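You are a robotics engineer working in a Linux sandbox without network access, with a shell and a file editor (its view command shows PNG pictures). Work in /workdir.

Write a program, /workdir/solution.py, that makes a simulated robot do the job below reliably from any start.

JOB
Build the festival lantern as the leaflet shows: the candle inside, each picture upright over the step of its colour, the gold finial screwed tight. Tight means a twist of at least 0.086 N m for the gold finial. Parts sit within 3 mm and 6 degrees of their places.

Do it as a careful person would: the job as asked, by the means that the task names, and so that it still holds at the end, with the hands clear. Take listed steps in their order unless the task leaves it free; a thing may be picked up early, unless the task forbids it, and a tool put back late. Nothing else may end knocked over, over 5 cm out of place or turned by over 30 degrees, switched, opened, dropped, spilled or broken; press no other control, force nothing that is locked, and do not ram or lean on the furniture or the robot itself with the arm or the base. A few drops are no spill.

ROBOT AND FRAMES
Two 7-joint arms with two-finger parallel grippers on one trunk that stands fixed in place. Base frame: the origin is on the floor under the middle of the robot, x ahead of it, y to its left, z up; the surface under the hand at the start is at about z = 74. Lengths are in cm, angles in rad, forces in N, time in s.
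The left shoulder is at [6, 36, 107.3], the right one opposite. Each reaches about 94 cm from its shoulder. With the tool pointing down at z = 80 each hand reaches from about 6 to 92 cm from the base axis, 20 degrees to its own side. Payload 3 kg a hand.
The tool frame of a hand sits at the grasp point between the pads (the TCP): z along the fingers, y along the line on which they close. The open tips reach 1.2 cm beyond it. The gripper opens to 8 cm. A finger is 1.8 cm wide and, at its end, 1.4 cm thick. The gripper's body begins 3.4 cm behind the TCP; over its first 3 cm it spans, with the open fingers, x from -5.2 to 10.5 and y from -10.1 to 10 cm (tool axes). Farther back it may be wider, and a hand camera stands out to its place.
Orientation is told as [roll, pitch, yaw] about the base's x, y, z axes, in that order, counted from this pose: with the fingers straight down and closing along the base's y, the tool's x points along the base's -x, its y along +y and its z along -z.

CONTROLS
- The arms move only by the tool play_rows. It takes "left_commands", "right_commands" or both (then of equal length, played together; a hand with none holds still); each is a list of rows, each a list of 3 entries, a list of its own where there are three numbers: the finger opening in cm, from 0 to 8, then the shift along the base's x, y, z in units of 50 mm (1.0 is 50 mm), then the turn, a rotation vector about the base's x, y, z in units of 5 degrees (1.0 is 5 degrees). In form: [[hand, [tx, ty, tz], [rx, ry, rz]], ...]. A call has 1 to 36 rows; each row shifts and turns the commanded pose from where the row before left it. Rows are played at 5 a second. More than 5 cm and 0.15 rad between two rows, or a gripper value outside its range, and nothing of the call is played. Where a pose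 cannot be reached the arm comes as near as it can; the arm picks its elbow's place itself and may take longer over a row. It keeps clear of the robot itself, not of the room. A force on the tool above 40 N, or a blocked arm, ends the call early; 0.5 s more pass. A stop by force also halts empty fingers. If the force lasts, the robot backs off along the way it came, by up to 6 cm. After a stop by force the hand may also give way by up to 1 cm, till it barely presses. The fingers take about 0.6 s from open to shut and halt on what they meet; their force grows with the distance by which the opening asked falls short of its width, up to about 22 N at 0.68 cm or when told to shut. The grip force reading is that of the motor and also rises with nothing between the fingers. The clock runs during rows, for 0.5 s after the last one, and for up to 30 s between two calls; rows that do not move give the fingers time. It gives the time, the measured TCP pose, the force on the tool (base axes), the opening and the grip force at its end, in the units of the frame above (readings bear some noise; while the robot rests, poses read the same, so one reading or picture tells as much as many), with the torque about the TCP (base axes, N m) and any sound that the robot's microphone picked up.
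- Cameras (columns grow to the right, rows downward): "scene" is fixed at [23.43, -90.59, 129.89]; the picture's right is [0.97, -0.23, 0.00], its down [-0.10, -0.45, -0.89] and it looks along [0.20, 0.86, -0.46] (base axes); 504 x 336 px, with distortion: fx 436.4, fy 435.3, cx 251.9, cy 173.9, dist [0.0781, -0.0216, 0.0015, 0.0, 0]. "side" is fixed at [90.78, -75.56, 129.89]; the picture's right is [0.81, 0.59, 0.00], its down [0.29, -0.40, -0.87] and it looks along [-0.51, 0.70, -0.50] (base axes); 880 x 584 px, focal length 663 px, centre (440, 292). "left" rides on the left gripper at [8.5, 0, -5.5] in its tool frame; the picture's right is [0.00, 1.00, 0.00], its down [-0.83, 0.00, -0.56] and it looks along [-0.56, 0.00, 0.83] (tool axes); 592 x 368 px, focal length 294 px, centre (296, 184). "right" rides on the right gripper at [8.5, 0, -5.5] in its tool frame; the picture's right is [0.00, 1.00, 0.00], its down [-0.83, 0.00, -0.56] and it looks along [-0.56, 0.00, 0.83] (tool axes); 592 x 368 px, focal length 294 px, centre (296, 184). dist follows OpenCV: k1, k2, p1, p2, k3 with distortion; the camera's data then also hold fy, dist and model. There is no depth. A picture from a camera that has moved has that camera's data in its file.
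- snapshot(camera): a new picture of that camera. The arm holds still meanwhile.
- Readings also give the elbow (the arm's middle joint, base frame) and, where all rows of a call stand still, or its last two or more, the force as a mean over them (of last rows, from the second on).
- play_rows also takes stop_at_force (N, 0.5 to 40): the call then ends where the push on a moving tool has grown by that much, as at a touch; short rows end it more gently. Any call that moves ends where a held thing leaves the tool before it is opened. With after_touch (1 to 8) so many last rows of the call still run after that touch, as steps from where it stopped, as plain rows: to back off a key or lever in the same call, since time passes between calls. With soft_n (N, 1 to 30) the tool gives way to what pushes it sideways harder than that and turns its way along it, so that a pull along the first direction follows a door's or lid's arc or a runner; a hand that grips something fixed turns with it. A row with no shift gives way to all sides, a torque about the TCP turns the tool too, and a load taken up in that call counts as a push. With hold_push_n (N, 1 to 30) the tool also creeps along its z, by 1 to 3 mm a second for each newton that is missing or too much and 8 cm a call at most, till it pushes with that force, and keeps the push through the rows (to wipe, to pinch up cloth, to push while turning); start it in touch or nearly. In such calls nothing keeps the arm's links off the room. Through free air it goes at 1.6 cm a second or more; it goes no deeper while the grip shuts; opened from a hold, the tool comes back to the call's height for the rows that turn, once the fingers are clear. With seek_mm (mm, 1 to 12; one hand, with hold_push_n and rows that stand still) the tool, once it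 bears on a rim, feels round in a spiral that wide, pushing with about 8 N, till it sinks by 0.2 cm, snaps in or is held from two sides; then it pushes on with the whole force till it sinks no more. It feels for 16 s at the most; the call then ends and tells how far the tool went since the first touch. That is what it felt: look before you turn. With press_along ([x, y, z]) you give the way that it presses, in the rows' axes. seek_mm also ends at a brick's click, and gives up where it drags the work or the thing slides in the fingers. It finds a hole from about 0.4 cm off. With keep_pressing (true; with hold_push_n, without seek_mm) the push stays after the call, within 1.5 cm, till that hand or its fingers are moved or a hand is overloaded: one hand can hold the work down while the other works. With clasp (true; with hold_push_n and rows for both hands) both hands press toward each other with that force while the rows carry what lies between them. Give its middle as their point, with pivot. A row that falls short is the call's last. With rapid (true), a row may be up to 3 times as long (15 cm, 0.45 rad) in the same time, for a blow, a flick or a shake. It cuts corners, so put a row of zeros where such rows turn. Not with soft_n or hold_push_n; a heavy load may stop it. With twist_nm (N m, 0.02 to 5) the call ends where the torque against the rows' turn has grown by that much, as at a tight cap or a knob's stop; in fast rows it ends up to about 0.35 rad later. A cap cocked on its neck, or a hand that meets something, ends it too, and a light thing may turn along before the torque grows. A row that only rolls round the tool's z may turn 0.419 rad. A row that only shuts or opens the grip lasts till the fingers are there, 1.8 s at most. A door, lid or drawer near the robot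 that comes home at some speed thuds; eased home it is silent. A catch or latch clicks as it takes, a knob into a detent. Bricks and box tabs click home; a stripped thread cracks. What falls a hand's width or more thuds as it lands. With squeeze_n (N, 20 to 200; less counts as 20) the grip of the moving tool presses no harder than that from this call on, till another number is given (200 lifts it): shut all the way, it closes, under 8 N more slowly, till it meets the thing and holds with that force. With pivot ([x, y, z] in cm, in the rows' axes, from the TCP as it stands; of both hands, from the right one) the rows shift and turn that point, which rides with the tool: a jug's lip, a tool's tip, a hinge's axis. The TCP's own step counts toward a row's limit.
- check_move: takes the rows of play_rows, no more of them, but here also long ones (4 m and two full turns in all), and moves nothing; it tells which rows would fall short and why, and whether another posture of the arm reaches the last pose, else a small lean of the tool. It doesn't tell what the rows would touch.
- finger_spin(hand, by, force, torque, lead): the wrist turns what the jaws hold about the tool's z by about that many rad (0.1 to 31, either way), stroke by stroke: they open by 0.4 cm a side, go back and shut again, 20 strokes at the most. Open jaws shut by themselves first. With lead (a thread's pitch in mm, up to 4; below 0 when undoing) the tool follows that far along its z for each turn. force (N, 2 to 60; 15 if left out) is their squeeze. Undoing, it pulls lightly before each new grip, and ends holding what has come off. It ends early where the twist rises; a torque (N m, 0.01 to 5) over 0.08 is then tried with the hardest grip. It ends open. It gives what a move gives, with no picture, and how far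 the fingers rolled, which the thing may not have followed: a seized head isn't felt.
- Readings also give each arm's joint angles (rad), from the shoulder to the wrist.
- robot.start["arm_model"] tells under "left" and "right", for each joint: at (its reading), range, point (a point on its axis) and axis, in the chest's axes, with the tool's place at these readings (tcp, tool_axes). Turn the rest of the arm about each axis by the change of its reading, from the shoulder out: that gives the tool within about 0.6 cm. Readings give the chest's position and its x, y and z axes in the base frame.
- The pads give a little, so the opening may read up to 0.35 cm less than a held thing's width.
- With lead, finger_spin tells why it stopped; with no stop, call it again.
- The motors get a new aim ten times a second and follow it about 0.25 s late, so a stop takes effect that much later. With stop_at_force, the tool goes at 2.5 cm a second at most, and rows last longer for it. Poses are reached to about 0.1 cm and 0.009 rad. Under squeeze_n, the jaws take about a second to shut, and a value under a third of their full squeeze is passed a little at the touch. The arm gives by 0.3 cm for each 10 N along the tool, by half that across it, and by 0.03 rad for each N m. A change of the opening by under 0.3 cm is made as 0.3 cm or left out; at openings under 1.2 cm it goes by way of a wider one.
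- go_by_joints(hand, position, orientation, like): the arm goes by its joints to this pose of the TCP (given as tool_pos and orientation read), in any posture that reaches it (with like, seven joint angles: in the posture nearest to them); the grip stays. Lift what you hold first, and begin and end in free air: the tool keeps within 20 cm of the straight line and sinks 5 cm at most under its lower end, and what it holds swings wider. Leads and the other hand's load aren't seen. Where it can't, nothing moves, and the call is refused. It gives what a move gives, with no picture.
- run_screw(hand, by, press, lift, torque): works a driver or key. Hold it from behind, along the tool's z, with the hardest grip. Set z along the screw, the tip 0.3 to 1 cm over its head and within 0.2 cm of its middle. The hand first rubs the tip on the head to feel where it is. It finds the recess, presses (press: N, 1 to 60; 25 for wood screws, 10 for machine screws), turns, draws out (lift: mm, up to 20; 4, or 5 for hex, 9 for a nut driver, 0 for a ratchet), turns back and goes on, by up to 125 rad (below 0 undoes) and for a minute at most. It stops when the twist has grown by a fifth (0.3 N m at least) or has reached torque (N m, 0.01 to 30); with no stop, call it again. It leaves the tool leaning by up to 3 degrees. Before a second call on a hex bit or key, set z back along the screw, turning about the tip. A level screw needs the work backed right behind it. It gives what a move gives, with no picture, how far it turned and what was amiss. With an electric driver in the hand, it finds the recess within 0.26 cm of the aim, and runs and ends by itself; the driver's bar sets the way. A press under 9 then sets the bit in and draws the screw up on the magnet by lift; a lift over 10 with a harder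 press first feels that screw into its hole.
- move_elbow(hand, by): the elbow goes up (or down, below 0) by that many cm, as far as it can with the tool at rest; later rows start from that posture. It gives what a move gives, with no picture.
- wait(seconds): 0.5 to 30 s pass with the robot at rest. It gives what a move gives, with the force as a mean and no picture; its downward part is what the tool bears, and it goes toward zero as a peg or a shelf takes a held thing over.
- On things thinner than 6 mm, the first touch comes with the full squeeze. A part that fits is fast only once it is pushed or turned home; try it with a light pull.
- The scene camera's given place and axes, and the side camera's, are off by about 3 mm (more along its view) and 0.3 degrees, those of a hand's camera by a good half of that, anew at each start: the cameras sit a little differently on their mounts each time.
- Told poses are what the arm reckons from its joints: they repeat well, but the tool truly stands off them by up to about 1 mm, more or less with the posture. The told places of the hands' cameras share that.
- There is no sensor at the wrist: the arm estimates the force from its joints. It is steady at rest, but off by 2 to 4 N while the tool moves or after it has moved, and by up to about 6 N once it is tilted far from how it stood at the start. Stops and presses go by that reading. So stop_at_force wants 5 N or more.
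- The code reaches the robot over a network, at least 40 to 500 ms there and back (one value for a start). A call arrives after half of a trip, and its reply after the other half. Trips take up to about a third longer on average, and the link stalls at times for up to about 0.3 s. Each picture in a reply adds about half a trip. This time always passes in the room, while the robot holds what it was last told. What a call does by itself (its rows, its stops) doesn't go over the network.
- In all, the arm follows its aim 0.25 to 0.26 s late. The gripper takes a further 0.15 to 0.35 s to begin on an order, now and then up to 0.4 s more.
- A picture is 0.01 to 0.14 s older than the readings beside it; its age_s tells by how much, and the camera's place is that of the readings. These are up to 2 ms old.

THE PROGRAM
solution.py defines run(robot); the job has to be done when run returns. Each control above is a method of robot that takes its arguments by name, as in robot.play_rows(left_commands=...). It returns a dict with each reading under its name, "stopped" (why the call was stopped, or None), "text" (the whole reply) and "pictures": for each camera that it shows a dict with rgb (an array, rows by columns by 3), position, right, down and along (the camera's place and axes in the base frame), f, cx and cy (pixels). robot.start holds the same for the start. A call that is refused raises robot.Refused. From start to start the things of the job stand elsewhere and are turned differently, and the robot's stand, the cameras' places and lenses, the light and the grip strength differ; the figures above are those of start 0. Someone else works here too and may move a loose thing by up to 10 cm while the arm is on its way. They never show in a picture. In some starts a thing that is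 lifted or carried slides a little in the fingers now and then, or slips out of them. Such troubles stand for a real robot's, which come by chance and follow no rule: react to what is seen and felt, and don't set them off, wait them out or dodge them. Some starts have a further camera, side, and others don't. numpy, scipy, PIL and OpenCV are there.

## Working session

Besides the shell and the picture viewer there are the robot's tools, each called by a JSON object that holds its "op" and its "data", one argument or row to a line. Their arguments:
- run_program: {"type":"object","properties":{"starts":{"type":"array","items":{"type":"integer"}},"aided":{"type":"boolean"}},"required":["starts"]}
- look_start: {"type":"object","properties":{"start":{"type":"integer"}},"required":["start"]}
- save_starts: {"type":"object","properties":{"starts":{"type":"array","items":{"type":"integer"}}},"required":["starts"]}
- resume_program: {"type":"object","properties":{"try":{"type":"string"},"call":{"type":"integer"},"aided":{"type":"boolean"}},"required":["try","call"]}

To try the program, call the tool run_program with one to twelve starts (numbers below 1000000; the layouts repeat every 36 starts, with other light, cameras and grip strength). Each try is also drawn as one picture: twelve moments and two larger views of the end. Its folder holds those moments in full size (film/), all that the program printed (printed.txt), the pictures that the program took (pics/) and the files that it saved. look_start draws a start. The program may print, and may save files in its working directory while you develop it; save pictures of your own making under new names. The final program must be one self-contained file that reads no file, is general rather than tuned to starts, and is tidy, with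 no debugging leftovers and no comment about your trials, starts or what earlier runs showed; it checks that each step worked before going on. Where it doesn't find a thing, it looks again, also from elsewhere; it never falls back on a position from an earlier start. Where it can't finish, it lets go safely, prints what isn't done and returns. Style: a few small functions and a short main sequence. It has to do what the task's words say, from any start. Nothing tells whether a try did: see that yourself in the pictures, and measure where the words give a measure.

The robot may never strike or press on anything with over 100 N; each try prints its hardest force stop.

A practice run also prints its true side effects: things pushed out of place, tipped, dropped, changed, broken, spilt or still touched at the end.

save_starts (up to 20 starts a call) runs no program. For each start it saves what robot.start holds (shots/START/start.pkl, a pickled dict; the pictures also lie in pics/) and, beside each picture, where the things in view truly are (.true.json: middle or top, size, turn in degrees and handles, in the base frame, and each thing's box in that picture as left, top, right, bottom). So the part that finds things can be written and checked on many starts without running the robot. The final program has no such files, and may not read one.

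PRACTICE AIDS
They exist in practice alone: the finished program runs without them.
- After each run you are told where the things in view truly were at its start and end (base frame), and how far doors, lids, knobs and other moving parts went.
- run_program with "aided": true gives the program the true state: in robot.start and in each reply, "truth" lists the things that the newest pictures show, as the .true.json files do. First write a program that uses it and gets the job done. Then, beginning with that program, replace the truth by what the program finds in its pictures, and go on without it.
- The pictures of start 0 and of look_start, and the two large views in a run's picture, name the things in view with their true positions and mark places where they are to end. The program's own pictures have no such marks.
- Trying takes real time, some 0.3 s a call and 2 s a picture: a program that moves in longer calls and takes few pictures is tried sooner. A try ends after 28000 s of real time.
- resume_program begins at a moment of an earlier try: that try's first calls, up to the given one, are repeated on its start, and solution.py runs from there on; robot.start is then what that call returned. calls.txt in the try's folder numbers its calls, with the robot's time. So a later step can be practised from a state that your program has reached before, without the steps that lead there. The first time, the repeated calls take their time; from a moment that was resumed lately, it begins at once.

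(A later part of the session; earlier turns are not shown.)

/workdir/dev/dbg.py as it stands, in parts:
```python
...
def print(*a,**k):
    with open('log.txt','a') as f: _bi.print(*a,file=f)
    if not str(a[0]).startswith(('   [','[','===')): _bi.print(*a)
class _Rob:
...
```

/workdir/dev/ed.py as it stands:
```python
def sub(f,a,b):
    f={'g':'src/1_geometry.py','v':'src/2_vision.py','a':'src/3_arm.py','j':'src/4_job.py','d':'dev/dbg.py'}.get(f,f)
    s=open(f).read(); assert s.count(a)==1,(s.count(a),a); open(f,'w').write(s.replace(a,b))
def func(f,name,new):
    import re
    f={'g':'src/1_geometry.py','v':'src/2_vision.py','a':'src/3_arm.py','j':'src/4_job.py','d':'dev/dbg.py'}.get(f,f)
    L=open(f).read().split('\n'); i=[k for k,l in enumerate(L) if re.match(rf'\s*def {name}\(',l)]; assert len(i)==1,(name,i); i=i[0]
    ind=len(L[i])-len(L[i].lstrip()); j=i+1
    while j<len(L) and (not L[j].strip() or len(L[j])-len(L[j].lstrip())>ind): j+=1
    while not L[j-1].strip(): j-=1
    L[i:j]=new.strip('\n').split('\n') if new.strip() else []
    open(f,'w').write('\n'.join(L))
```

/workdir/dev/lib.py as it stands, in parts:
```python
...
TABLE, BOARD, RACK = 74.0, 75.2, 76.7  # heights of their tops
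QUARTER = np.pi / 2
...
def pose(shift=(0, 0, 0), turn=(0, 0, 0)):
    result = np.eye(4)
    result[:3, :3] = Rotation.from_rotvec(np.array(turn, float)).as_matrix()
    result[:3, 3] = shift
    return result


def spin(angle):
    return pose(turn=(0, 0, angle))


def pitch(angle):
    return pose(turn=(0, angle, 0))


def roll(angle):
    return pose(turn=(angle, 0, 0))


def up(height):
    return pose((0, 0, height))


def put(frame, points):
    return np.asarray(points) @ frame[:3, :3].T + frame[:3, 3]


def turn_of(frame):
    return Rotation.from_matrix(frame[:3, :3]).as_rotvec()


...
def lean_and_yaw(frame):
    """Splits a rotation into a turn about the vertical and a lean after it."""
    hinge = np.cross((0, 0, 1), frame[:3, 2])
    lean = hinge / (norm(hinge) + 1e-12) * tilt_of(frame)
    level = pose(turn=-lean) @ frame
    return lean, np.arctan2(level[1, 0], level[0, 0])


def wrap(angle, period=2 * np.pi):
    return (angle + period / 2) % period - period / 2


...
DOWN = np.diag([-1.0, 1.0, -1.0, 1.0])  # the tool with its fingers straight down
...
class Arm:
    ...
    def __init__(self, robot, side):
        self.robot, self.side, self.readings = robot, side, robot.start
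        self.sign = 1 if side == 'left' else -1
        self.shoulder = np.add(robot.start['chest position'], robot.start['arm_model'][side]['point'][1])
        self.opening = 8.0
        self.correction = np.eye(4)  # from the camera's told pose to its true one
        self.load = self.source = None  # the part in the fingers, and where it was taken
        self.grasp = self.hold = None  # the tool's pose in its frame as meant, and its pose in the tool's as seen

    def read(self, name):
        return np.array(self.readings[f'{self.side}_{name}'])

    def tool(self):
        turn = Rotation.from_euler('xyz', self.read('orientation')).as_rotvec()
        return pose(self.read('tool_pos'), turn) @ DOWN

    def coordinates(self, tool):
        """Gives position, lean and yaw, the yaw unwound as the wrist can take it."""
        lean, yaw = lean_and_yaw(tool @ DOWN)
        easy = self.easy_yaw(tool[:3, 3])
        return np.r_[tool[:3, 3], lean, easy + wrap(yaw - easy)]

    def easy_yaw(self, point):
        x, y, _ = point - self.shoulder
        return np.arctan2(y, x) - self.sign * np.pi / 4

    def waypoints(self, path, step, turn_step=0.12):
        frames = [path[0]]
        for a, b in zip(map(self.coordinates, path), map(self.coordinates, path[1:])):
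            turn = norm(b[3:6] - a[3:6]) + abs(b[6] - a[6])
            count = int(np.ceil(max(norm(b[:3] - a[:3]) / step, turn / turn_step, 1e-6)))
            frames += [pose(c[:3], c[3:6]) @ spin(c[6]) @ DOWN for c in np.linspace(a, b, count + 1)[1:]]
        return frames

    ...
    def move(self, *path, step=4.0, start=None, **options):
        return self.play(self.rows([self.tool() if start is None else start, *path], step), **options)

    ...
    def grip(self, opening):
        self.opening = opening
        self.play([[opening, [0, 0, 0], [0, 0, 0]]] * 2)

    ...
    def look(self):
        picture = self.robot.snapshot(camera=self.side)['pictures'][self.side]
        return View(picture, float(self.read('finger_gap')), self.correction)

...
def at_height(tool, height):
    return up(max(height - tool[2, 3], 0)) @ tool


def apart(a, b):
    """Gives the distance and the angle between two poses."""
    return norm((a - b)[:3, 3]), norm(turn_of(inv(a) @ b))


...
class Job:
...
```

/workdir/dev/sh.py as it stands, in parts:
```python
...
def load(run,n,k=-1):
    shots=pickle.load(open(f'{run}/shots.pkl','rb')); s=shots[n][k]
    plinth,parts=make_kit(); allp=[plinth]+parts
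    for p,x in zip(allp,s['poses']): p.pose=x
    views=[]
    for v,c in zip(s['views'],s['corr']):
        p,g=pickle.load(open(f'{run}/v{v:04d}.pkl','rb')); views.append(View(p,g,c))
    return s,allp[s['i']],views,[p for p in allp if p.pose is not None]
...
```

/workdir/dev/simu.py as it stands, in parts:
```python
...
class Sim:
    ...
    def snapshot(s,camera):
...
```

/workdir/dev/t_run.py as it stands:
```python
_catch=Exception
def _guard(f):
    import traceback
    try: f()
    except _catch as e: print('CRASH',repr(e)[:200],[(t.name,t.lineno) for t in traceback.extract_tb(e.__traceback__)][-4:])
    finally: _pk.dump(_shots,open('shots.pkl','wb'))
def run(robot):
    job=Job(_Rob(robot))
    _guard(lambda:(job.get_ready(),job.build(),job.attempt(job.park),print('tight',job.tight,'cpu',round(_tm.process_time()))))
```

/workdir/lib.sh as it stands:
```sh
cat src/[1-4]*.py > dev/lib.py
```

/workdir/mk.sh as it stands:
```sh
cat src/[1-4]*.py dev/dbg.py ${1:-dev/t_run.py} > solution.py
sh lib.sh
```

View /workdir/dev/a.png

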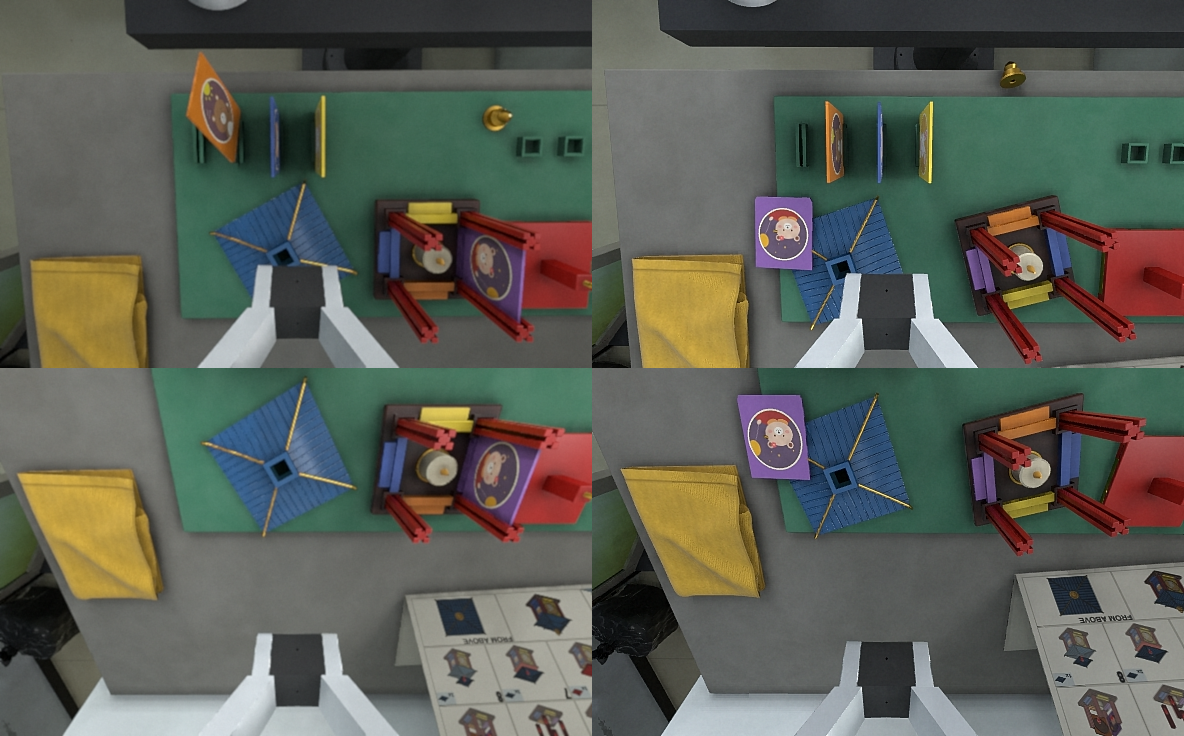

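```bash
cd /workdir && cp -r src src_033 && grep -A28 'left the fingers' runs/033_start6/log.txt | grep -E 'post' | grep -vE 'fit' | cut -c1-190 | head -9; cat > dev/x.py <<'EOF'
from ed import *
sub('a','''        self.shoulder = np.add(robot.start['chest position'], robot.start['arm_model'][side]['point'][1])
''','''        self.model = robot.start['arm_model'][side]
        self.chest = pose(robot.start['chest position'], turn_of(np.transpose(robot.start['chest axes'])))
        self.shoulder = put(self.chest, self.model['point'][1])
''')
sub('a','''    def waypoints(self''','''    def tool_at(self, angles):
        frame, model = self.chest, self.model
        for point, axis, angle in zip(np.array(model['point']), np.array(model['axis']), angles - model['at']):
            turned = pose(turn=axis * angle)
            frame = frame @ pose(point - put(turned, point)) @ turned
        return frame @ pose(model['tcp'], turn_of(np.transpose(model['tool_axes'])))

    def posture(self, tool):
        """Gives the joint angles that reach a pose with the elbow straight up."""
        def errors(angles):
            miss = inv(tool) @ self.tool_at(angles)
            return np.r_[miss[:3, 3], 30 * turn_of(miss), 3 * angles[2]]

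        x, y, _ = tool[:3, 3] - self.shoulder
        first, limits = -self.sign * np.arctan2(y, x), np.transpose(self.model['range'])
        guess = np.clip((first, 0, 0, 2, 0, 1.1, first + self.sign * self.coordinates(tool)[6]), *limits)
        return least_squares(errors, guess, bounds=limits, ftol=1e-4).x

    def swing(self, tool):
        """Goes to a pose by the joints, which keeps the elbow from drifting sideways."""
        angles = Rotation.from_matrix((tool @ DOWN)[:3, :3]).as_euler('xyz')
        self.readings = self.robot.go_by_joints(hand=self.side, position=tool[:3, 3].tolist(),
                                                orientation=angles.tolist(), like=self.posture(tool).tolist())

    def waypoints(self''')
EOF
python dev/x.py; cat > dev/t_a.py <<'EOF'
def run(robot):
    job=Job(_Rob(robot)); L,R=job.arms
    def show(a,T,tag,t0): print(tag,f"{a.readings['t']-t0:.1f}s err",np.round(apart(a.tool(),T),3),'dq',(a.read('joint angles')-a.posture(T)).round(2),'elb',a.read('elbow').round(0),a.readings.get('stopped'))
    t=[0]
    def go(a,x,y,z,yaw,p=0,r=0,rows=False):
        T=pose((x,y,z))@spin(yaw)@pitch(p)@roll(r)@DOWN
        try: a.move(T) if rows else a.swing(T)
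        except robot.Refused as e: print('refused',x,y,z,yaw,str(e)[:260]); return
        show(a,T,('rows' if rows else 'joints')+str((x,y,z,yaw,p,r)),t[0]); t[0]=a.readings['t']
    print(L.tool_at(L.read('joint angles'))[:3,3],L.tool()[:3,3])
    go(R,48,-46,117,0); go(L,48,38,117,0); print(L.readings['text'][:160]); go(L,48,28,110,0); go(L,34,19,101,-1.57); go(L,34,19,102,-1.57); go(L,34,32,101,-1.57); go(L,50,-10,101,-1.57)
    go(L,50,-10,101,0,rows=True); go(L,50,-10,101,0); go(L,50,-10,101,-2.6,rows=True); go(L,50,-10,101,-2.6)
    go(L,30,-15,101,-2.6); go(L,24,-24,101,-3.1); go(L,24,-24,90,-3.1,rows=True); go(L,24,-24,101,-3.1,rows=True); go(L,48,10,110,-1)
    go(L,48,60,110,-1); go(L,65,-12,72,-1); go(L,28,19,96,-1.57); go(L,48,38,117,0)
    go(R,40,-30,100,0); go(R,25,-24,100,0,0.5); go(R,25,-24,86,0,0.5,rows=True); go(R,25,-24,100,0,0.5,rows=True); go(R,45,-45,95,0,0,-.75); go(R,60,-10,100,1.57,0,0.75);go(R,48,-46,117,0)
EOF
sh mk.sh dev/t_a.py
```

```text
[52] line_up SETBACK the post left the fingers
[52] install SETBACK the post left the fingers
Setback: the post left the fingers.
   [61] search post 1.45 at [37.738 30.127 81.493] tilt 0.4 yaw 70.1 | err [-0.26  0.13  0.09] yaw -0.9 tilt 0.4/0
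   [61] search post 1.19 at [33.196 30.146 80.872] tilt 2.3 yaw -0.9 | err [-0.3  -0.15 -0.53] yaw -0.9 tilt 2.3/0
   [61] search post 1.32 at [33.561 18.367 81.488] tilt 0.6 yaw 91.7 | err [0.06 0.07 0.09] yaw 1.7 tilt 0.6/0
   [61] search post 1.23 at [33.466 24.383 81.479] tilt 0.2 yaw -0.7 | err [-0.03  0.08  0.08] yaw -0.7 tilt 0.2/0
[63] plan post: left take [36.9 30.5 86.1] lean 11 yaw -20 strain 0.5 give [34.  10.9 86. ] lean 11 yaw -90 strain 0.2
   [67] search post 1.50 at [37.962 30.088 81.411] tilt 0.1 yaw -17.9 | err [-0.04  0.09  0.01] yaw 1.1 tilt 0.1/0
```

{"op": "run_program", "data": {
  "starts": [33]
}}

```text
start 33: the program ran to its end; ended at 57 s after 27 calls; force stops 2, the hardest at 151 N; side effects: none; picture: runs/034_start33/film.png
truly, at the start (base frame, cm): lantern plinth middle [48.6, -7.3, 76.4], turned -91.0 degrees; battery candle middle [29.3, -6.8, 77.8], turned 78.0 degrees; lantern post middle [34.1, 25.4, 81.4], turned -91.0 degrees; lantern post middle [34.0, 19.4, 81.4], turned -91.0 degrees; lantern post middle [33.9, 13.4, 81.4], turned -91.0 degrees; lantern post middle [33.8, 7.4, 81.4], turned -91.0 degrees; yellow picture panel middle [32.4, -23.1, 80.4], turned -1.0 degrees; blue picture panel middle [32.3, -28.7, 80.4], turned -1.0 degrees; orange picture panel middle [32.2, -34.2, 80.4], turned -1.0 degrees; purple picture panel middle [32.1, -39.8, 80.4], turned -1.0 degrees; top frame middle [49.5, 9.4, 79.3], turned -97.0 degrees; large roof middle [52.3, -37.2, 76.7], turned 24.0 degrees; small roof middle [42.3, 30.8, 76.4], turned 9.0 degrees; gold finial middle [23.7, -30.0, 76.2], turned -50.0 degrees; lantern leaflet middle [72.4, 13.3, 87.3], turned -92.0 degrees; green craft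 board middle [42.6, -7.2, 75.3], turned -91.0 degrees
truly, at the end (base frame, cm): lantern plinth middle [48.6, -7.3, 76.4], turned -91.0 degrees; battery candle middle [29.3, -6.8, 77.8], turned 78.0 degrees; lantern post middle [34.1, 25.4, 81.4], turned -91.0 degrees; lantern post middle [34.0, 19.4, 81.4], turned -91.0 degrees; lantern post middle [33.9, 13.4, 81.4], turned -91.0 degrees; lantern post middle [33.8, 7.4, 81.4], turned -91.0 degrees; yellow picture panel middle [32.4, -23.1, 80.4], turned -1.0 degrees; blue picture panel middle [32.3, -28.7, 80.4], turned -1.0 degrees; orange picture panel middle [32.2, -34.2, 80.4], turned -1.0 degrees; purple picture panel middle [32.1, -39.8, 80.4], turned -1.0 degrees; top frame middle [49.5, 9.4, 79.3], turned -97.0 degrees; large roof middle [52.3, -37.2, 76.7], turned 24.0 degrees; small roof middle [42.3, 30.8, 76.4], turned 9.0 degrees; gold finial middle [23.7, -30.0, 76.2], turned -50.0 degrees
 0.003] dq [-0.3   0.02  0.33  0.   -0.13  0.    0.08] elb [ 20.  25. 135.] None
joints(50, -10, 101, -2.6, 0, 0) 1.3s err [0.057 0.002] dq [-0.01 -0.    0.01  0.   -0.   -0.    0.  ] elb [ 18.  23. 135.] None
joints(30, -15, 101, -2.6, 0, 0) 1.4s err [0.099 0.006] dq [-0.02 -0.    0.02  0.01 -0.01 -0.01  0.01] elb [ 11.  26. 138.] None
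joints(24, -24, 101, -3.1, 0, 0) 1.3s err [0.022 0.007] dq [-0.01  0.    0.01 -0.01 -0.    0.01  0.  ] elb [ 11.  20. 135.] None
rows(24, -24, 90, -3.1, 0, 0) 1.2s err [0.014 0.007] dq [-0.07 -0.    0.07  0.01 -0.04 -0.01  0.03] elb [ 13.  16. 132.] None
rows(24, -24, 101, -3.1, 0, 0) 1.3s err [0.06  0.003] dq [-0.09 -0.    0.1   0.   -0.03  0.    0.02] elb [ 12.  20. 135.] None
joints(48, 10, 110, -1, 0, 0) 2.8s err [0.037 0.003] dq [ 0.01 -0.   -0.01  0.    0.   -0.    0.  ] elb [  8.  35. 140.] None
joints(48, 60, 110, -1, 0, 0) 2.0s err [18.537  0.007] dq [ 0.38  0.01  0.   -0.01  0.01  0.    0.38] elb [  8.  36. 140.] stopped (left hand): the force on the tool passed its limit at 147 N (the readings are from after the stop); the commanded pose is now the measured one
joints(65, -12, 72, -1, 0, 0) 2.4s err [31.607  0.009] dq [-0.33 -0.55  0.01  0.45 -0.    0.11 -0.32] elb [ 30.  27. 127.] stopped (left hand): the force on the tool passed its limit at 151 N (the readings are from after the stop); the commanded pose is now the measured one
joints(28, 19, 96, -1.57, 0, 0) 3.4s err [0.094 0.007] dq [ 0.23 -0.02 -0.29 -0.   -0.26  0.03  0.19] elb [ -2.  50. 136.] None
joints(48, 38, 117, 0, 0, 0) 2.4s err [0.081 0.003] dq [ 0. -0. -0.  0.  0. -0.  0.] elb [ -0.  36. 139.] None
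joints(40, -30, 100, 0, 0, 0) 1.8s err [0.062 0.003] dq [-0.01  0.    0.   -0.    0.   -0.   -0.  ] elb [ -3. -38. 139.] None
joints(25, -24, 100, 0, 0.5, 0) 1.6s err [0.028 0.001] dq [-0.01  0.    0.01 -0.    0.   -0.   -0.  ] elb [ -6. -41. 137.] None
rows(25, -24, 86, 0, 0.5, 0) 1.4s err [0.063 0.004] dq [-0.02  0.    0.02 -0.    0.01  0.01 -0.01] elb [  6. -36. 140.] None
rows(25, -24, 100, 0, 0.5, 0) 1.4s err [0.094 0.008] dq [-0.02 -0.    0.02  0.    0.01 -0.   -0.  ] elb [ -6. -41. 137.] None
joints(45, -45, 95, 0, 0, -0.75) 2.5s err [0.061 0.003] dq [ 0. -0. -0.  0. -0.  0. -0.] elb [  9. -36. 140.] None
joints(60, -10, 100, 1.57, 0, 0.75) 3.5s err [0.051 0.003] dq [-0.02  0.    0.03 -0.   -0.01 -0.    0.01] elb [ 32. -27. 125.] None
joints(48, -46, 117, 0, 0, 0) 2.8s err [0.037 0.004] dq [ 0.  0. -0.  0.  0.  0.  0.] elb [  1. -35. 140.] None
```

```bash
cd /workdir && head -14 runs/034_start33/log.txt | cut -c1-170;  grep -E 'plan|search post|set_down|pick|checkpoint' runs/033_start6/log.txt | sed -n '18,36p' | cut -c1-170
```

```text
[ 52.547  11.772 101.146] [ 52.58  11.82 101.17]
joints(48, -46, 117, 0, 0, 0) 1.7s err [0.051 0.003] dq [-0. -0.  0.  0.  0.  0. -0.] elb [  1. -35. 140.] None
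joints(48, 38, 117, 0, 0, 0) 1.7s err [0.037 0.004] dq [ 0.01 -0.   -0.01  0.    0.    0.    0.01] elb [  0.  36. 139.] None
t: 3.4
left_tool_pos: [47.97, 37.99, 117.02]
left_orientation: [-0.002, 0.0, 0.003]
left_wrist_force: [-0.6, 0.0, -0.4]
left_wrist_torque: [0.05, -0.15, 0.05]
l
joints(48, 28, 110, 0, 0, 0) 1.3s err [0.051 0.006] dq [-0.01 -0.    0.01 -0.    0.    0.    0.  ] elb [  2.  37. 140.] None
joints(34, 19, 101, -1.57, 0, 0) 2.4s err [0.064 0.005] dq [ 0.   -0.    0.    0.   -0.01 -0.    0.01] elb [ -4.  42. 138.] None
joints(34, 19, 102, -1.57, 0, 0) 0.9s err [0.03  0.006] dq [ 0.   -0.   -0.    0.   -0.   -0.    0.01] elb [ -5.  42. 137.] None
joints(34, 32, 101, -1.57, 0, 0) 1.5s err [0.024 0.002] dq [ 0.01 -0.   -0.02  0.   -0.01  0.    0.01] elb [-11.  39. 135.] None
joints(50, -10, 101, -1.57, 0, 0) 2.7s err [0.095 0.003] dq [-0.01  0.    0.01 -0.   -0.    0.    0.01] elb [ 18.  23. 135.] None
   [67] search post 1.50 at [37.962 30.088 81.411] tilt 0.1 yaw -17.9 | err [-0.04  0.09  0.01] yaw 1.1 tilt 0.1/0
[76] pick gap 1.79 force 32.0
[83] set_down done
=== checkpoint 83 stood post
[84] plan post: left take [34.1  9.9 86.7] lean 0 yaw -90 strain 0.0 give [52.3  8.2 88.6] lean 0 yaw -76 strain 0.0
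   [88] search post 1.50 at [33.864 10.059 81.503] tilt 0.2 yaw -89.2 | err [-0.14  0.06  0.1 ] yaw 0.8 tilt 0.2/0
[97] pick gap 1.73 force 31.9
=== checkpoint 113 post
[114] plan post: left take [33.4 30.3 86.2] lean 2 yaw -91 strain 7.6 give [42.5  5.6 88.6] lean 0 yaw -75 strain 0.0
   [130] search post 1.24 at [33.185 30.152 80.885] tilt 2.2 yaw -91.3 | err [-0.32 -0.15 -0.52] yaw -1.3 tilt 2.2/0
   [130] search post 1.29 at [33.55  18.395 81.474] tilt 0.5 yaw 92.4 | err [0.05 0.1  0.07] yaw 2.4 tilt 0.5/0
   [130] search post 1.24 at [33.47  24.408 81.441] tilt 0.3 yaw -0.4 | err [-0.03  0.11  0.04] yaw -0.4 tilt 0.3/0
=== checkpoint 130 survey
[132] plan post: left take [33.4 30.3 86.3] lean 6 yaw -91 strain 6.8 give [42.6  5.7 88.7] lean 7 yaw -75 strain 0.1
   [142] search post 1.53 at [33.514 30.34  81.456] tilt 0.3 yaw 90.8 | err [0.01 0.04 0.06] yaw 0.8 tilt 0.3/0
   [142] search post 1.38 at [33.576 18.396 81.444] tilt 0.3 yaw 90.7 | err [0.08 0.1  0.04] yaw 0.7 tilt 0.3/0
   [142] search post 1.45 at [33.533 24.384 81.427] tilt 0.2 yaw 89.9 | err [0.03 0.08 0.03] yaw -0.1 tilt 0.2/0
=== checkpoint 142 survey
[144] plan post: left take [33.5 30.4 86.9] lean 15 yaw 1 strain 1.8 give [42.6  5.7 88.8] lean 15 yaw -76 strain 0.4
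```

```bash
cd /workdir && sed -n '15,17p' runs/034_start33/log.txt | cut -c1-170
```

```text
rows(50, -10, 101, 0, 0, 0) 3.5s err [0.15  0.004] dq [ 0.17 -0.   -0.19  0.01  0.07 -0.   -0.05] elb [ 17.  22. 135.] None
joints(50, -10, 101, 0, 0, 0) 1.2s err [0.049 0.003] dq [ 0.01 -0.   -0.01  0.    0.01 -0.   -0.  ] elb [ 18.  23. 135.] None
rows(50, -10, 101, -2.6, 0, 0) 5.1s err [0.024 0.003] dq [-0.3   0.02  0.33  0.   -0.13  0.    0.08] elb [ 20.  25. 135.] None
```

```bash
cd /workdir && python - <<'EOF'
import json,glob,numpy as np
R=[]
for n in range(36):
    th={}
    for f in glob.glob(f'shots/{n}/pics/*.true.json'):
        d=json.load(open(f))
        for t in d['things'] if isinstance(d,dict) else d: th.setdefault(t['name'],[]).append(t)
    g=lambda k:[t for n_,v in th.items() if k in n_ for t in v]
    px,py=max((t['centre'][1],t['centre'][0]) for t in g('post'))[::-1]
    l=g('leaflet'); s=g('t-shirt'); b=g('board'); r=g('small roof')[0]['centre']
    R.append([px,py,*(np.array(l[0]['centre'][:2])-(px,py) if l else [np.nan]*2),l[0]['yaw'] if l else np.nan,(s[0]['centre'][1]+108.6-py) if s else np.nan,r[0]-px,r[1]-py])
    if n==33: print(l[0],s[:1] and s[0]['size'])
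R=np.array(R); print(np.nanmin(R,0).round(1),np.nanmax(R,0).round(1),np.isnan(R).sum(0),sep='\n')
EOF
cat > dev/xp.py <<'EOF'
# helpers for physics experiments (aided)
def _th(key,cam='side'):
    r=_job.robot.snapshot(camera=cam); th=r['truth']; th=th['things'] if isinstance(th,dict) else th
    _th.n=getattr(_th,'n',0)+1; cv2.imwrite(f'x{_th.n:02d}.png',np.uint8(r['pictures'][cam]['rgb'])[:,:,::-1])
    t=[t for t in th if key in t['name']]; return t[0] if t else None
def _say(tag,a,cam='side'):
    t=_th('purple',cam); print(_th.n,tag,t and (t['centre'],t['yaw'],t['tilt']),'tool',a.read('tool_pos'),'gap',a.read('finger_gap'),'f',a.read('wrist_force')); return t
def _T(x,y,z,yaw=0,p=0,r=0): return pose((x,y,z))@spin(yaw)@pitch(p)@roll(r)@DOWN
def _go(a,T,h=99): a.move(at_height(a.tool(),h),at_height(T,h)); a.swing(at_height(T,h)); a.move(T,step=2)
def _lay(a,x,y,z,yaw):
    t=_th('purple'); c=t['centre']; _go(a,_T(c[0],c[1],90)); a.grip(2.3); a.move(_T(c[0],c[1],83.8),step=1); a.grip(0)
    T=pose((x,y,z+.25))@spin(yaw)@roll(.3)@up(8.6)@DOWN; a.move(up(12)@a.tool(),step=1); _go(a,T); a.grip(8); a.move(up(12)@a.tool(),step=2)
EOF
cat > dev/t_a.py <<'EOF'
def run(robot):
    job=Job(_Rob(robot)); L,R=job.arms; L.move(at_height(L.tool(),110),_T(48,38,117)); R.move(at_height(R.tool(),105))
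    _lay(R,40,-21,BOARD,QUARTER); t=_say('laid',R)
    P=lambda t:pose(t['centre'])@spin(np.radians(wrap(t['yaw']-90,180)+90))
    # corner grasp
    for s,dz in ((2.2,.1),(1.2,.05)):
        T=P(t)@pose((-4.4,-5.25,0))@spin(np.pi/4)@pose((s,0,0)); yaw=wrap(lean_and_yaw(T)[1]-.8,np.pi)+.8; T=_T(*T[:2,3],BOARD+1.2,yaw)
        R.grip(8); _go(R,up(1)@T,92); R.move(up(-.4)@T,step=.15,stop_at_force=6); _say('touch',R); R.move(up(dz+.1)@R.tool(),step=.2); R.grip(0); t=_say('shut',R)
        R.move(up(3)@R.tool(),step=.5); t=_say('lifted',R); R.move(up(-2.7)@R.tool(),step=.5); R.grip(8); R.move(up(8)@R.tool()); t=_say('open',R)
    # drag
    yaw=lean_and_yaw(P(t))[1]; T=_T(*t['centre'][:2],BOARD+1.5,yaw); R.grip(4); _go(R,up(1)@T,92); R.move(up(-.5)@T,step=.15,stop_at_force=5); _say('press',R)
    s=R.tool(); R.move(_T(s[0,3]+5,-21,s[2,3],QUARTER),step=.5,hold_push_n=6); t=_say('dragged',R)
    s=R.tool(); R.move(_T(58,-21,s[2,3],QUARTER),step=.5,hold_push_n=6); t=_say('dragged',R); R.move(up(10)@R.tool()); _say('up',R)
EOF
cat dev/xp.py dev/t_a.py > dev/t_b.py; sh mk.sh dev/t_b.py
```

```text
{'name': 'lantern leaflet', 'centre': [72.4, 13.3, 87.3], 'size': [42.0, 19.3, 26.5], 'yaw': -92.0, 'tilt': 0, 'foot_top_z': [74.0, 100.5], 'box': [172, 25, 434, 206]} []
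[  31.5   24.6   38.3  -18.2 -110.    24.1    8.2   -1. ]
[ 54.2  42.1  50.2   1.  -74.   27.5  21.4   6.9]
[ 0  0  6  6  6 27  0  0]
```

{"op": "run_program", "data": {
  "starts": [33],
  "aided": true
}}

```text
start 33: the program ran to its end; ended at 89 s after 58 calls; force stops 0; side effects: none; picture: runs/035_start33/film.png
truly, at the start (base frame, cm): lantern plinth middle [48.6, -7.3, 76.4], turned -91.0 degrees; battery candle middle [29.3, -6.8, 77.8], turned 78.0 degrees; lantern post middle [34.1, 25.4, 81.4], turned -91.0 degrees; lantern post middle [34.0, 19.4, 81.4], turned -91.0 degrees; lantern post middle [33.9, 13.4, 81.4], turned -91.0 degrees; lantern post middle [33.8, 7.4, 81.4], turned -91.0 degrees; yellow picture panel middle [32.4, -23.1, 80.4], turned -1.0 degrees; blue picture panel middle [32.3, -28.7, 80.4], turned -1.0 degrees; orange picture panel middle [32.2, -34.2, 80.4], turned -1.0 degrees; purple picture panel middle [32.1, -39.8, 80.4], turned -1.0 degrees; top frame middle [49.5, 9.4, 79.3], turned -97.0 degrees; large roof middle [52.3, -37.2, 76.7], turned 24.0 degrees; small roof middle [42.3, 30.8, 76.4], turned 9.0 degrees; gold finial middle [23.7, -30.0, 76.2], turned -50.0 degrees; lantern leaflet middle [72.4, 13.3, 87.3], turned -92.0 degrees; green craft board middle [42.6, -7.2, 75.3], turned -91.0 degrees
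truly, at the end (base frame, cm): lantern plinth middle [48.6, -5.3, 76.4], turned -93.0 degrees; battery candle middle [29.3, -6.8, 77.8], turned 78.0 degrees; lantern post middle [34.1, 25.4, 81.4], turned -91.0 degrees; lantern post middle [34.0, 19.4, 81.4], turned -91.0 degrees; lantern post middle [33.9, 13.4, 81.4], turned -91.0 degrees; lantern post middle [33.8, 7.4, 81.4], turned -91.0 degrees; yellow picture panel middle [32.4, -23.1, 80.4], turned -1.0 degrees; blue picture panel middle [32.3, -28.7, 80.4], turned -1.0 degrees; orange picture panel middle [32.2, -34.3, 80.4], turned -1.0 degrees; purple picture panel middle [56.4, -20.9, 75.3], turned 90.0 degrees; top frame middle [49.5, 9.4, 79.3], turned -97.0 degrees; large roof middle [52.3, -37.2, 76.7], turned 24.0 degrees; small roof middle [42.3, 30.8, 76.4], turned 9.0 degrees; gold finial middle [23.7, -30.0, 76.2], turned -49.0 degrees; green craft board middle [42.6, -7.2, 75.3], turned -91.0 degrees; yellow t-shirt middle [61.6, -56.1, 75.2], its own corners (two of the hem, then the upper outer ends) [[49.1, -49.0, 74.2], [50.4, -48.7, 75.2], [59.2, -57.2, 75.6], [59.7, -58.8, 74.5]], the middle of its top edge [51.9, -63.3, 74.9], 25% lying open
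2 laid ([45.9, -20.8, 75.3], 90.0, 90) tool [ 42.51 -20.91  95.67] gap 7.95 f [-2.3  0.2  0.2]
3 touch ([45.9, -20.8, 75.3], 90.0, 90) tool [ 49.56 -23.65  76.44] gap 7.95 f [-1.8 -1.1  0.9]
4 shut ([43.8, -18.5, 75.3], 89.0, 90) tool [ 49.62 -23.61  76.66] gap 0.0 f [-1.7  0.5  2. ]
5 lifted ([43.8, -18.5, 75.3], 89.0, 90) tool [ 49.58 -23.68  79.57] gap 0.0 f [-0.3  0.6  0. ]
6 open ([43.8, -18.5, 75.3], 89.0, 90) tool [ 49.66 -23.63  84.92] gap 7.95 f [-1.  -0.2 -0.7]
7 touch ([43.8, -18.5, 75.3], 89.0, 90) tool [ 48.16 -22.09  76.44] gap 7.95 f [-1.4 -1.3  1.8]
8 shut ([42.4, -16.8, 75.3], 87.0, 90) tool [ 48.1  -22.17  76.59] gap 0.0 f [-0.7 -0.6  0.1]
9 lifted ([42.4, -16.8, 75.3], 87.0, 90) tool [ 48.13 -22.15  79.61] gap 0.0 f [-0.4  0.   0. ]
10 open ([42.4, -16.8, 75.3], 87.0, 90) tool [ 48.05 -22.13  84.87] gap 7.95 f [-2.5 -1.5 -0.5]
11 press ([42.4, -16.8, 75.3], 87.0, 90) tool [ 42.41 -16.78  76.75] gap 3.96 f [-0.7  0.3  2. ]
12 dragged ([46.9, -20.6, 75.3], 90.0, 90) tool [ 47.38 -20.85  76.73] gap 3.93 f [-5.6  2.4  6.5]
13 dragged ([56.4, -20.9, 75.3], 90.0, 90) tool [ 58.   -21.26  76.74] gap 3.93 f [-4.5 -0.2  5.1]
14 up ([56.4, -20.9, 75.3], 90.0, 90) tool [ 57.97 -21.26  86.57] gap 3.95 f [-1.5 -0.2 -0.1]
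```

```bash
cd /workdir && cat > dev/t_a.py <<'EOF'
def scoop(a,E,u,L,floor,phi=.45,g=3.5,extra=1.0):
    yaw=np.arctan2(u[1],u[0])-QUARTER; R0=spin(yaw)@roll(-phi)@DOWN
    c=put(R0,(0,g/2,1.24)); print('c',c)
    if abs(wrap(yaw-a.easy_yaw(E)))>QUARTER: R0=R0@spin(np.pi)
    at=lambda p:pose(p-c)@R0
    z=floor+1.4*np.sin(phi)+.15; p0=np.r_[(E+u)[:2],z]; p1=np.r_[(E-.6*u)[:2],z]
    a.grip(g); _go(a,up(3)@at(p0),92); a.move(at(p0),step=.3,stop_at_force=8); _say('down',a); a.move(at(p1),step=.3,stop_at_force=8); _say('in',a)
    piv=E-L*u; path=[]
    for th in np.linspace(0,QUARTER-phi-.2,10):
        r=L-.6-2.4*np.clip((th-.45)/.45,0,1); path.append(at(piv+(r*np.cos(th)-extra*min(th/.5,1))*u+(0,0,r*np.sin(th)+(z-E[2])*max(1-th/.6,0))))
    for k in (3,6,10): a.move(*path[k-3-(k==10):k],step=.4); _say(f'arc{k}',a)
    a.grip(0); _say('shut',a); a.move(up(3)@a.tool(),step=.5); _say('lift',a)
def run(robot):
    r=_Rob(robot); r.start=dict(robot.start); job=Job(r); L,R=job.arms
    t=_say('now',R); E=np.array(t['centre'])+(5.25,0,-.1); scoop(R,E,np.array([1.,0,0]),10.5,TABLE)
EOF
cat dev/xp.py dev/t_a.py > dev/t_b.py; sh mk.sh dev/t_b.py; tail -2 runs/035_start33/calls.txt
```

```text
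57 88.8 s play_rows
58 88.9 s snapshot
```

{"op": "resume_program", "data": {
  "try": "035_start33",
  "call": 57,
  "aided": true
}}

```text
start 33: the program ran to its end; ended at 112 s after 19 calls; force stops 0; side effects: none; picture: runs/036_start33/film.png
truly, at the start (base frame, cm): lantern plinth middle [48.6, -7.3, 76.4], turned -91.0 degrees; battery candle middle [29.3, -6.8, 77.8], turned 78.0 degrees; lantern post middle [34.1, 25.4, 81.4], turned -91.0 degrees; lantern post middle [34.0, 19.4, 81.4], turned -91.0 degrees; lantern post middle [33.9, 13.4, 81.4], turned -91.0 degrees; lantern post middle [33.8, 7.4, 81.4], turned -91.0 degrees; yellow picture panel middle [32.4, -23.1, 80.4], turned -1.0 degrees; blue picture panel middle [32.3, -28.7, 80.4], turned -1.0 degrees; orange picture panel middle [32.2, -34.2, 80.4], turned -1.0 degrees; purple picture panel middle [32.1, -39.8, 80.4], turned -1.0 degrees; top frame middle [49.5, 9.4, 79.3], turned -97.0 degrees; large roof middle [52.3, -37.2, 76.7], turned 24.0 degrees; small roof middle [42.3, 30.8, 76.4], turned 9.0 degrees; gold finial middle [23.7, -30.0, 76.2], turned -50.0 degrees; lantern leaflet middle [72.4, 13.3, 87.3], turned -92.0 degrees; green craft board middle [42.6, -7.2, 75.3], turned -91.0 degrees
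truly, at the end (base frame, cm): lantern plinth middle [48.6, -5.3, 76.4], turned -93.0 degrees; battery candle middle [29.3, -6.8, 77.8], turned 78.0 degrees; lantern post middle [34.1, 25.4, 81.4], turned -91.0 degrees; lantern post middle [34.0, 19.4, 81.4], turned -91.0 degrees; lantern post middle [33.9, 13.4, 81.4], turned -91.0 degrees; lantern post middle [33.8, 7.4, 81.4], turned -91.0 degrees; yellow picture panel middle [32.4, -23.1, 80.4], turned -1.0 degrees; blue picture panel middle [32.3, -28.7, 80.4], turned -1.0 degrees; orange picture panel middle [32.2, -34.3, 80.4], turned -1.0 degrees; purple picture panel middle [55.6, -20.9, 75.3], turned 90.0 degrees; top frame middle [49.5, 9.4, 79.3], turned -97.0 degrees; large roof middle [52.3, -37.2, 76.7], turned 24.0 degrees; small roof middle [42.3, 30.8, 76.4], turned 9.0 degrees; gold finial middle [23.7, -30.0, 76.2], turned -49.0 degrees; green craft board middle [42.6, -7.2, 75.3], turned -91.0 degrees; yellow t-shirt middle [61.6, -56.1, 75.2], its own corners (two of the hem, then the upper outer ends) [[49.1, -49.0, 74.2], [50.4, -48.7, 75.2], [59.2, -57.2, 75.6], [59.7, -58.8, 74.5]], the middle of its top edge [51.9, -63.3, 74.9], 25% lying open
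1 now ([56.4, -20.9, 75.3], 90.0, 90) tool [ 57.97 -21.25  86.57] gap 3.95 f [-1.5 -0.2 -0.1]
c [ 1.036  0.    -1.878]
2 down ([56.4, -20.9, 75.3], 90.0, 90) tool [ 61.63 -20.9   76.58] gap 3.56 f [-3.8 -0.8  1. ]
3 in ([56.1, -20.9, 75.3], 90.0, 90) tool [ 60.04 -20.91  76.66] gap 3.56 f [-1.3 -2.6  2.9]
4 arc3 ([55.6, -20.9, 75.3], 90.0, 90) tool [ 59.32 -20.87  78.87] gap 3.56 f [-2.6 -1.7  0.2]
5 arc6 ([55.6, -20.9, 75.3], 90.0, 90) tool [ 57.45 -20.88  81.65] gap 3.56 f [-2.8 -1.9 -0.3]
6 arc10 ([55.6, -20.9, 75.3], 90.0, 90) tool [ 53.62 -20.93  83.01] gap 3.56 f [-2.1 -2.9 -0.7]
7 shut ([55.6, -20.9, 75.3], 90.0, 90) tool [ 53.63 -20.92  83.03] gap 0.0 f [-1.6 -1.7 -0.4]
8 lift ([55.6, -20.9, 75.3], 90.0, 90) tool [ 53.65 -20.95  86.06] gap 0.0 f [-2.  -1.2 -0.8]
```

```bash
cd /workdir && cat > dev/t_a.py <<'EOF'
def run(robot):
    r=_Rob(robot); r.start=dict(robot.start); job=Job(r); L,a=job.arms
    t=_say('now',a); u=np.array([1.,0,0])
    for phi,g in ((.3,7.9),(.5,7.9),(.65,7.9),(.78,7.9)):
        if t['centre'][0]<57.2:
            a.grip(4); _go(a,_T(t['centre'][0]-2,-21,77.3,QUARTER),84); a.move(up(-1)@a.tool(),step=.15,stop_at_force=5); a.move(pose((57.7-t['centre'][0],0,0))@a.tool(),step=.4,hold_push_n=4); a.move(up(3)@a.tool()); t=_say('dragged',a)
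        E=np.array(t['centre'])+(5.25,0,-.1)
        R0=spin(-QUARTER)@roll(-phi)@DOWN; c=put(R0,(0,g/2,1.24)); R0=R0@spin(np.pi); at=lambda p:pose(p-c)@R0
        a.grip(g); _go(a,at(np.r_[(E+u)[:2],76]),84); s=a.look().tool; a.move(up(-2.2)@s,start=s,step=.1,stop_at_force=5); s=a.look().tool
        print('phi',phi,'corner height',round(s[2,3]+c[2]-TABLE,2),'expected',round(1.4*np.sin(phi),2),a.read('wrist_force'))
        a.move(up(.05)@s,pose((-1.7,0,.05))@s,start=s,step=.3); _say('in',a,'right'); s=a.look().tool
        a.move(pose((-.5,0,.5))@s,start=s,step=.1); _say('up.5',a,'right'); a.move(pose((-1.2,0,1.5))@s,step=.15); _say('up1.5',a,'right')
        a.move(pose((.8,0,.3))@s,step=.3); a.move(pose((1.5,0,5))@s); t=_say('off',a)
EOF
cat dev/xp.py dev/t_a.py > dev/t_b.py; sed -i "s/print(_th.n,tag,t and (t\['centre'\],t\['yaw'\],t\['tilt'\]),'tool',a.read('tool_pos'),'gap',a.read('finger_gap'),'f',a.read('wrist_force'))/print(_th.n,tag,t and (t['centre'],t['yaw'],t['tilt']),a.read('tool_pos'),a.read('finger_gap'),a.read('wrist_force'))/" dev/xp.py;  cat dev/xp.py dev/t_a.py > dev/t_b.py; sh mk.sh dev/t_b.py
```

```text
(no output)
```

{"op": "resume_program", "data": {
  "try": "035_start33",
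  "call": 57,
  "aided": true
}}

```text
start 33: the program ran to its end; ended at 211 s after 101 calls; force stops 3, the hardest at 40 N; side effects: none; picture: runs/037_start33/film.png
truly, at the start (base frame, cm): lantern plinth middle [48.6, -7.3, 76.4], turned -91.0 degrees; battery candle middle [29.3, -6.8, 77.8], turned 78.0 degrees; lantern post middle [34.1, 25.4, 81.4], turned -91.0 degrees; lantern post middle [34.0, 19.4, 81.4], turned -91.0 degrees; lantern post middle [33.9, 13.4, 81.4], turned -91.0 degrees; lantern post middle [33.8, 7.4, 81.4], turned -91.0 degrees; yellow picture panel middle [32.4, -23.1, 80.4], turned -1.0 degrees; blue picture panel middle [32.3, -28.7, 80.4], turned -1.0 degrees; orange picture panel middle [32.2, -34.2, 80.4], turned -1.0 degrees; purple picture panel middle [32.1, -39.8, 80.4], turned -1.0 degrees; top frame middle [49.5, 9.4, 79.3], turned -97.0 degrees; large roof middle [52.3, -37.2, 76.7], turned 24.0 degrees; small roof middle [42.3, 30.8, 76.4], turned 9.0 degrees; gold finial middle [23.7, -30.0, 76.2], turned -50.0 degrees; lantern leaflet middle [72.4, 13.3, 87.3], turned -92.0 degrees; green craft board middle [42.6, -7.2, 75.3], turned -91.0 degrees
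truly, at the end (base frame, cm): lantern plinth middle [48.2, -5.3, 76.4], turned -94.0 degrees; battery candle middle [29.0, -6.8, 77.8], turned 78.0 degrees; lantern post middle [34.0, 25.4, 81.4], turned -91.0 degrees; lantern post middle [33.9, 19.5, 81.4], turned -91.0 degrees; lantern post middle [33.7, 13.5, 81.4], turned -91.0 degrees; lantern post middle [33.6, 7.5, 81.4], turned -91.0 degrees; yellow picture panel middle [32.0, -23.0, 80.4], turned -1.0 degrees; blue picture panel middle [31.9, -28.6, 80.4], turned -1.0 degrees; orange picture panel middle [31.7, -34.2, 80.4], turned -1.0 degrees; purple picture panel middle [52.5, -20.9, 75.3], turned 90.0 degrees; top frame middle [49.3, 9.3, 79.3], turned -97.0 degrees; large roof middle [51.8, -37.3, 76.7], turned 24.0 degrees; small roof middle [42.2, 30.8, 76.4], turned 8.0 degrees; gold finial middle [23.3, -29.9, 76.2], turned -48.0 degrees; green craft board middle [42.3, -7.2, 75.3], turned -91.0 degrees; yellow t-shirt middle [61.6, -56.1, 75.2], its own corners (two of the hem, then the upper outer ends) [[49.1, -49.0, 74.2], [50.4, -48.7, 75.2], [59.2, -57.2, 75.6], [59.7, -58.8, 74.5]], the middle of its top edge [51.9, -63.3, 74.9], 25% lying open
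1 now ([56.4, -20.9, 75.3], 90.0, 90) [ 57.97 -21.25  86.57] 3.95 [-1.5 -0.2 -0.1]
2 dragged ([56.4, -20.9, 75.3], 90.0, 90) [ 54.6  -21.01  79.79] 3.95 [-1.3 -0.3  0. ]
phi 0.3 corner height 0.54 expected 0.41 [-2.9 -3.3  1.5]
3 in ([56.0, -20.9, 75.3], 90.0, 90) [ 57.54 -20.91  76.82] 7.95 [-1.9 -0.7  0.1]
4 up.5 ([55.3, -20.9, 75.3], 90.0, 90) [ 57.08 -20.91  77.29] 7.95 [-2.1 -2.  -2. ]
5 up1.5 ([54.9, -20.9, 75.3], 90.0, 90) [ 56.32 -20.92  78.37] 7.95 [-2.7 -2.  -0.5]
6 off ([54.9, -20.9, 75.3], 90.0, 90) [ 59.1  -20.86  81.9 ] 7.95 [-2.9 -1.  -0.4]
7 dragged ([54.9, -20.9, 75.3], 90.0, 90) [ 53.25 -21.    79.74] 3.95 [-1.6 -1.9 -0.5]
phi 0.5 corner height 0.8 expected 0.67 [-2.5 -1.9  0.9]
8 in ([54.5, -20.9, 75.3], 90.0, 90) [ 56.64 -20.87  77.72] 7.95 [-1.7 -1.8 -0.1]
9 up.5 ([53.9, -20.9, 75.3], 90.0, 90) [ 56.36 -20.94  78.29] 7.97 [-0.9 -2.3  1.8]
10 up1.5 ([53.6, -20.9, 75.3], 90.0, 90) [ 55.23 -20.78  79.22] 7.95 [-2.4 -1.6 -1.4]
11 off ([53.6, -20.9, 75.3], 90.0, 90) [ 58.26 -20.87  82.82] 7.95 [-3.9 -2.  -0.2]
12 dragged ([53.8, -20.9, 75.3], 90.0, 90) [ 53.7  -21.03  79.79] 3.95 [-0.4 -0.3  0.5]
phi 0.65 corner height 1.0 expected 0.85 [-3.2 -3.2  2. ]
13 in ([53.5, -21.0, 75.3], 90.0, 90) [ 56.56 -21.05  78.33] 7.99 [14.  -1.8 -5.5]
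14 up.5 ([53.3, -21.0, 75.3], 90.0, 90) [ 55.92 -20.93  79.04] 7.99 [ 5.6 -3.4 -0.9]
15 up1.5 ([53.1, -21.0, 75.3], 90.0, 90) [ 54.93 -20.99  79.74] 7.95 [-0.8 -1.6 -0.4]
16 off ([53.1, -21.0, 75.3], 90.0, 90) [ 58.11 -21.05  83.46] 7.95 [-2.6 -1.7 -0.3]
17 dragged ([53.3, -21.0, 75.3], 90.0, 90) [ 55.69 -20.98  79.79] 3.95 [-2.1  1.9 -0.9]
phi 0.78 corner height 1.12 expected 0.98 [-5.  -3.3  1.9]
18 in ([53.3, -21.0, 75.3], 90.0, 90) [ 56.7  -21.02  79.07] 7.99 [11.7 -3.8  2.8]
19 up.5 ([53.3, -21.0, 75.3], 90.0, 90) [ 56.19 -21.05  79.51] 7.99 [12.8 -3.  -1.5]
20 up1.5 ([52.5, -20.9, 75.3], 90.0, 90) [ 54.72 -20.85  80.4 ] 7.95 [-3.9 -3.2  0.7]
21 off ([52.5, -20.9, 75.3], 90.0, 90) [ 58.16 -21.    84.1 ] 7.95 [-4.2 -3.3  0.5]
```

```bash
cd /workdir && python - <<'EOF'
import cv2,numpy as np
ims=[cv2.resize(cv2.imread(f'runs/037_start33/x{k:02d}.png')[130:330,330:530],None,fx=2,fy=2,interpolation=cv2.INTER_CUBIC) for k in (8,9,10)]
ims2=[cv2.resize(cv2.imread(f'runs/037_start33/x{k:02d}.png')[130:330,70:270],None,fx=2,fy=2,interpolation=cv2.INTER_CUBIC) for k in (8,9,10)]
cv2.imwrite('dev/a.png',np.vstack([np.hstack(ims),np.hstack(ims2)]))
EOF
```

```text
(no output)
```

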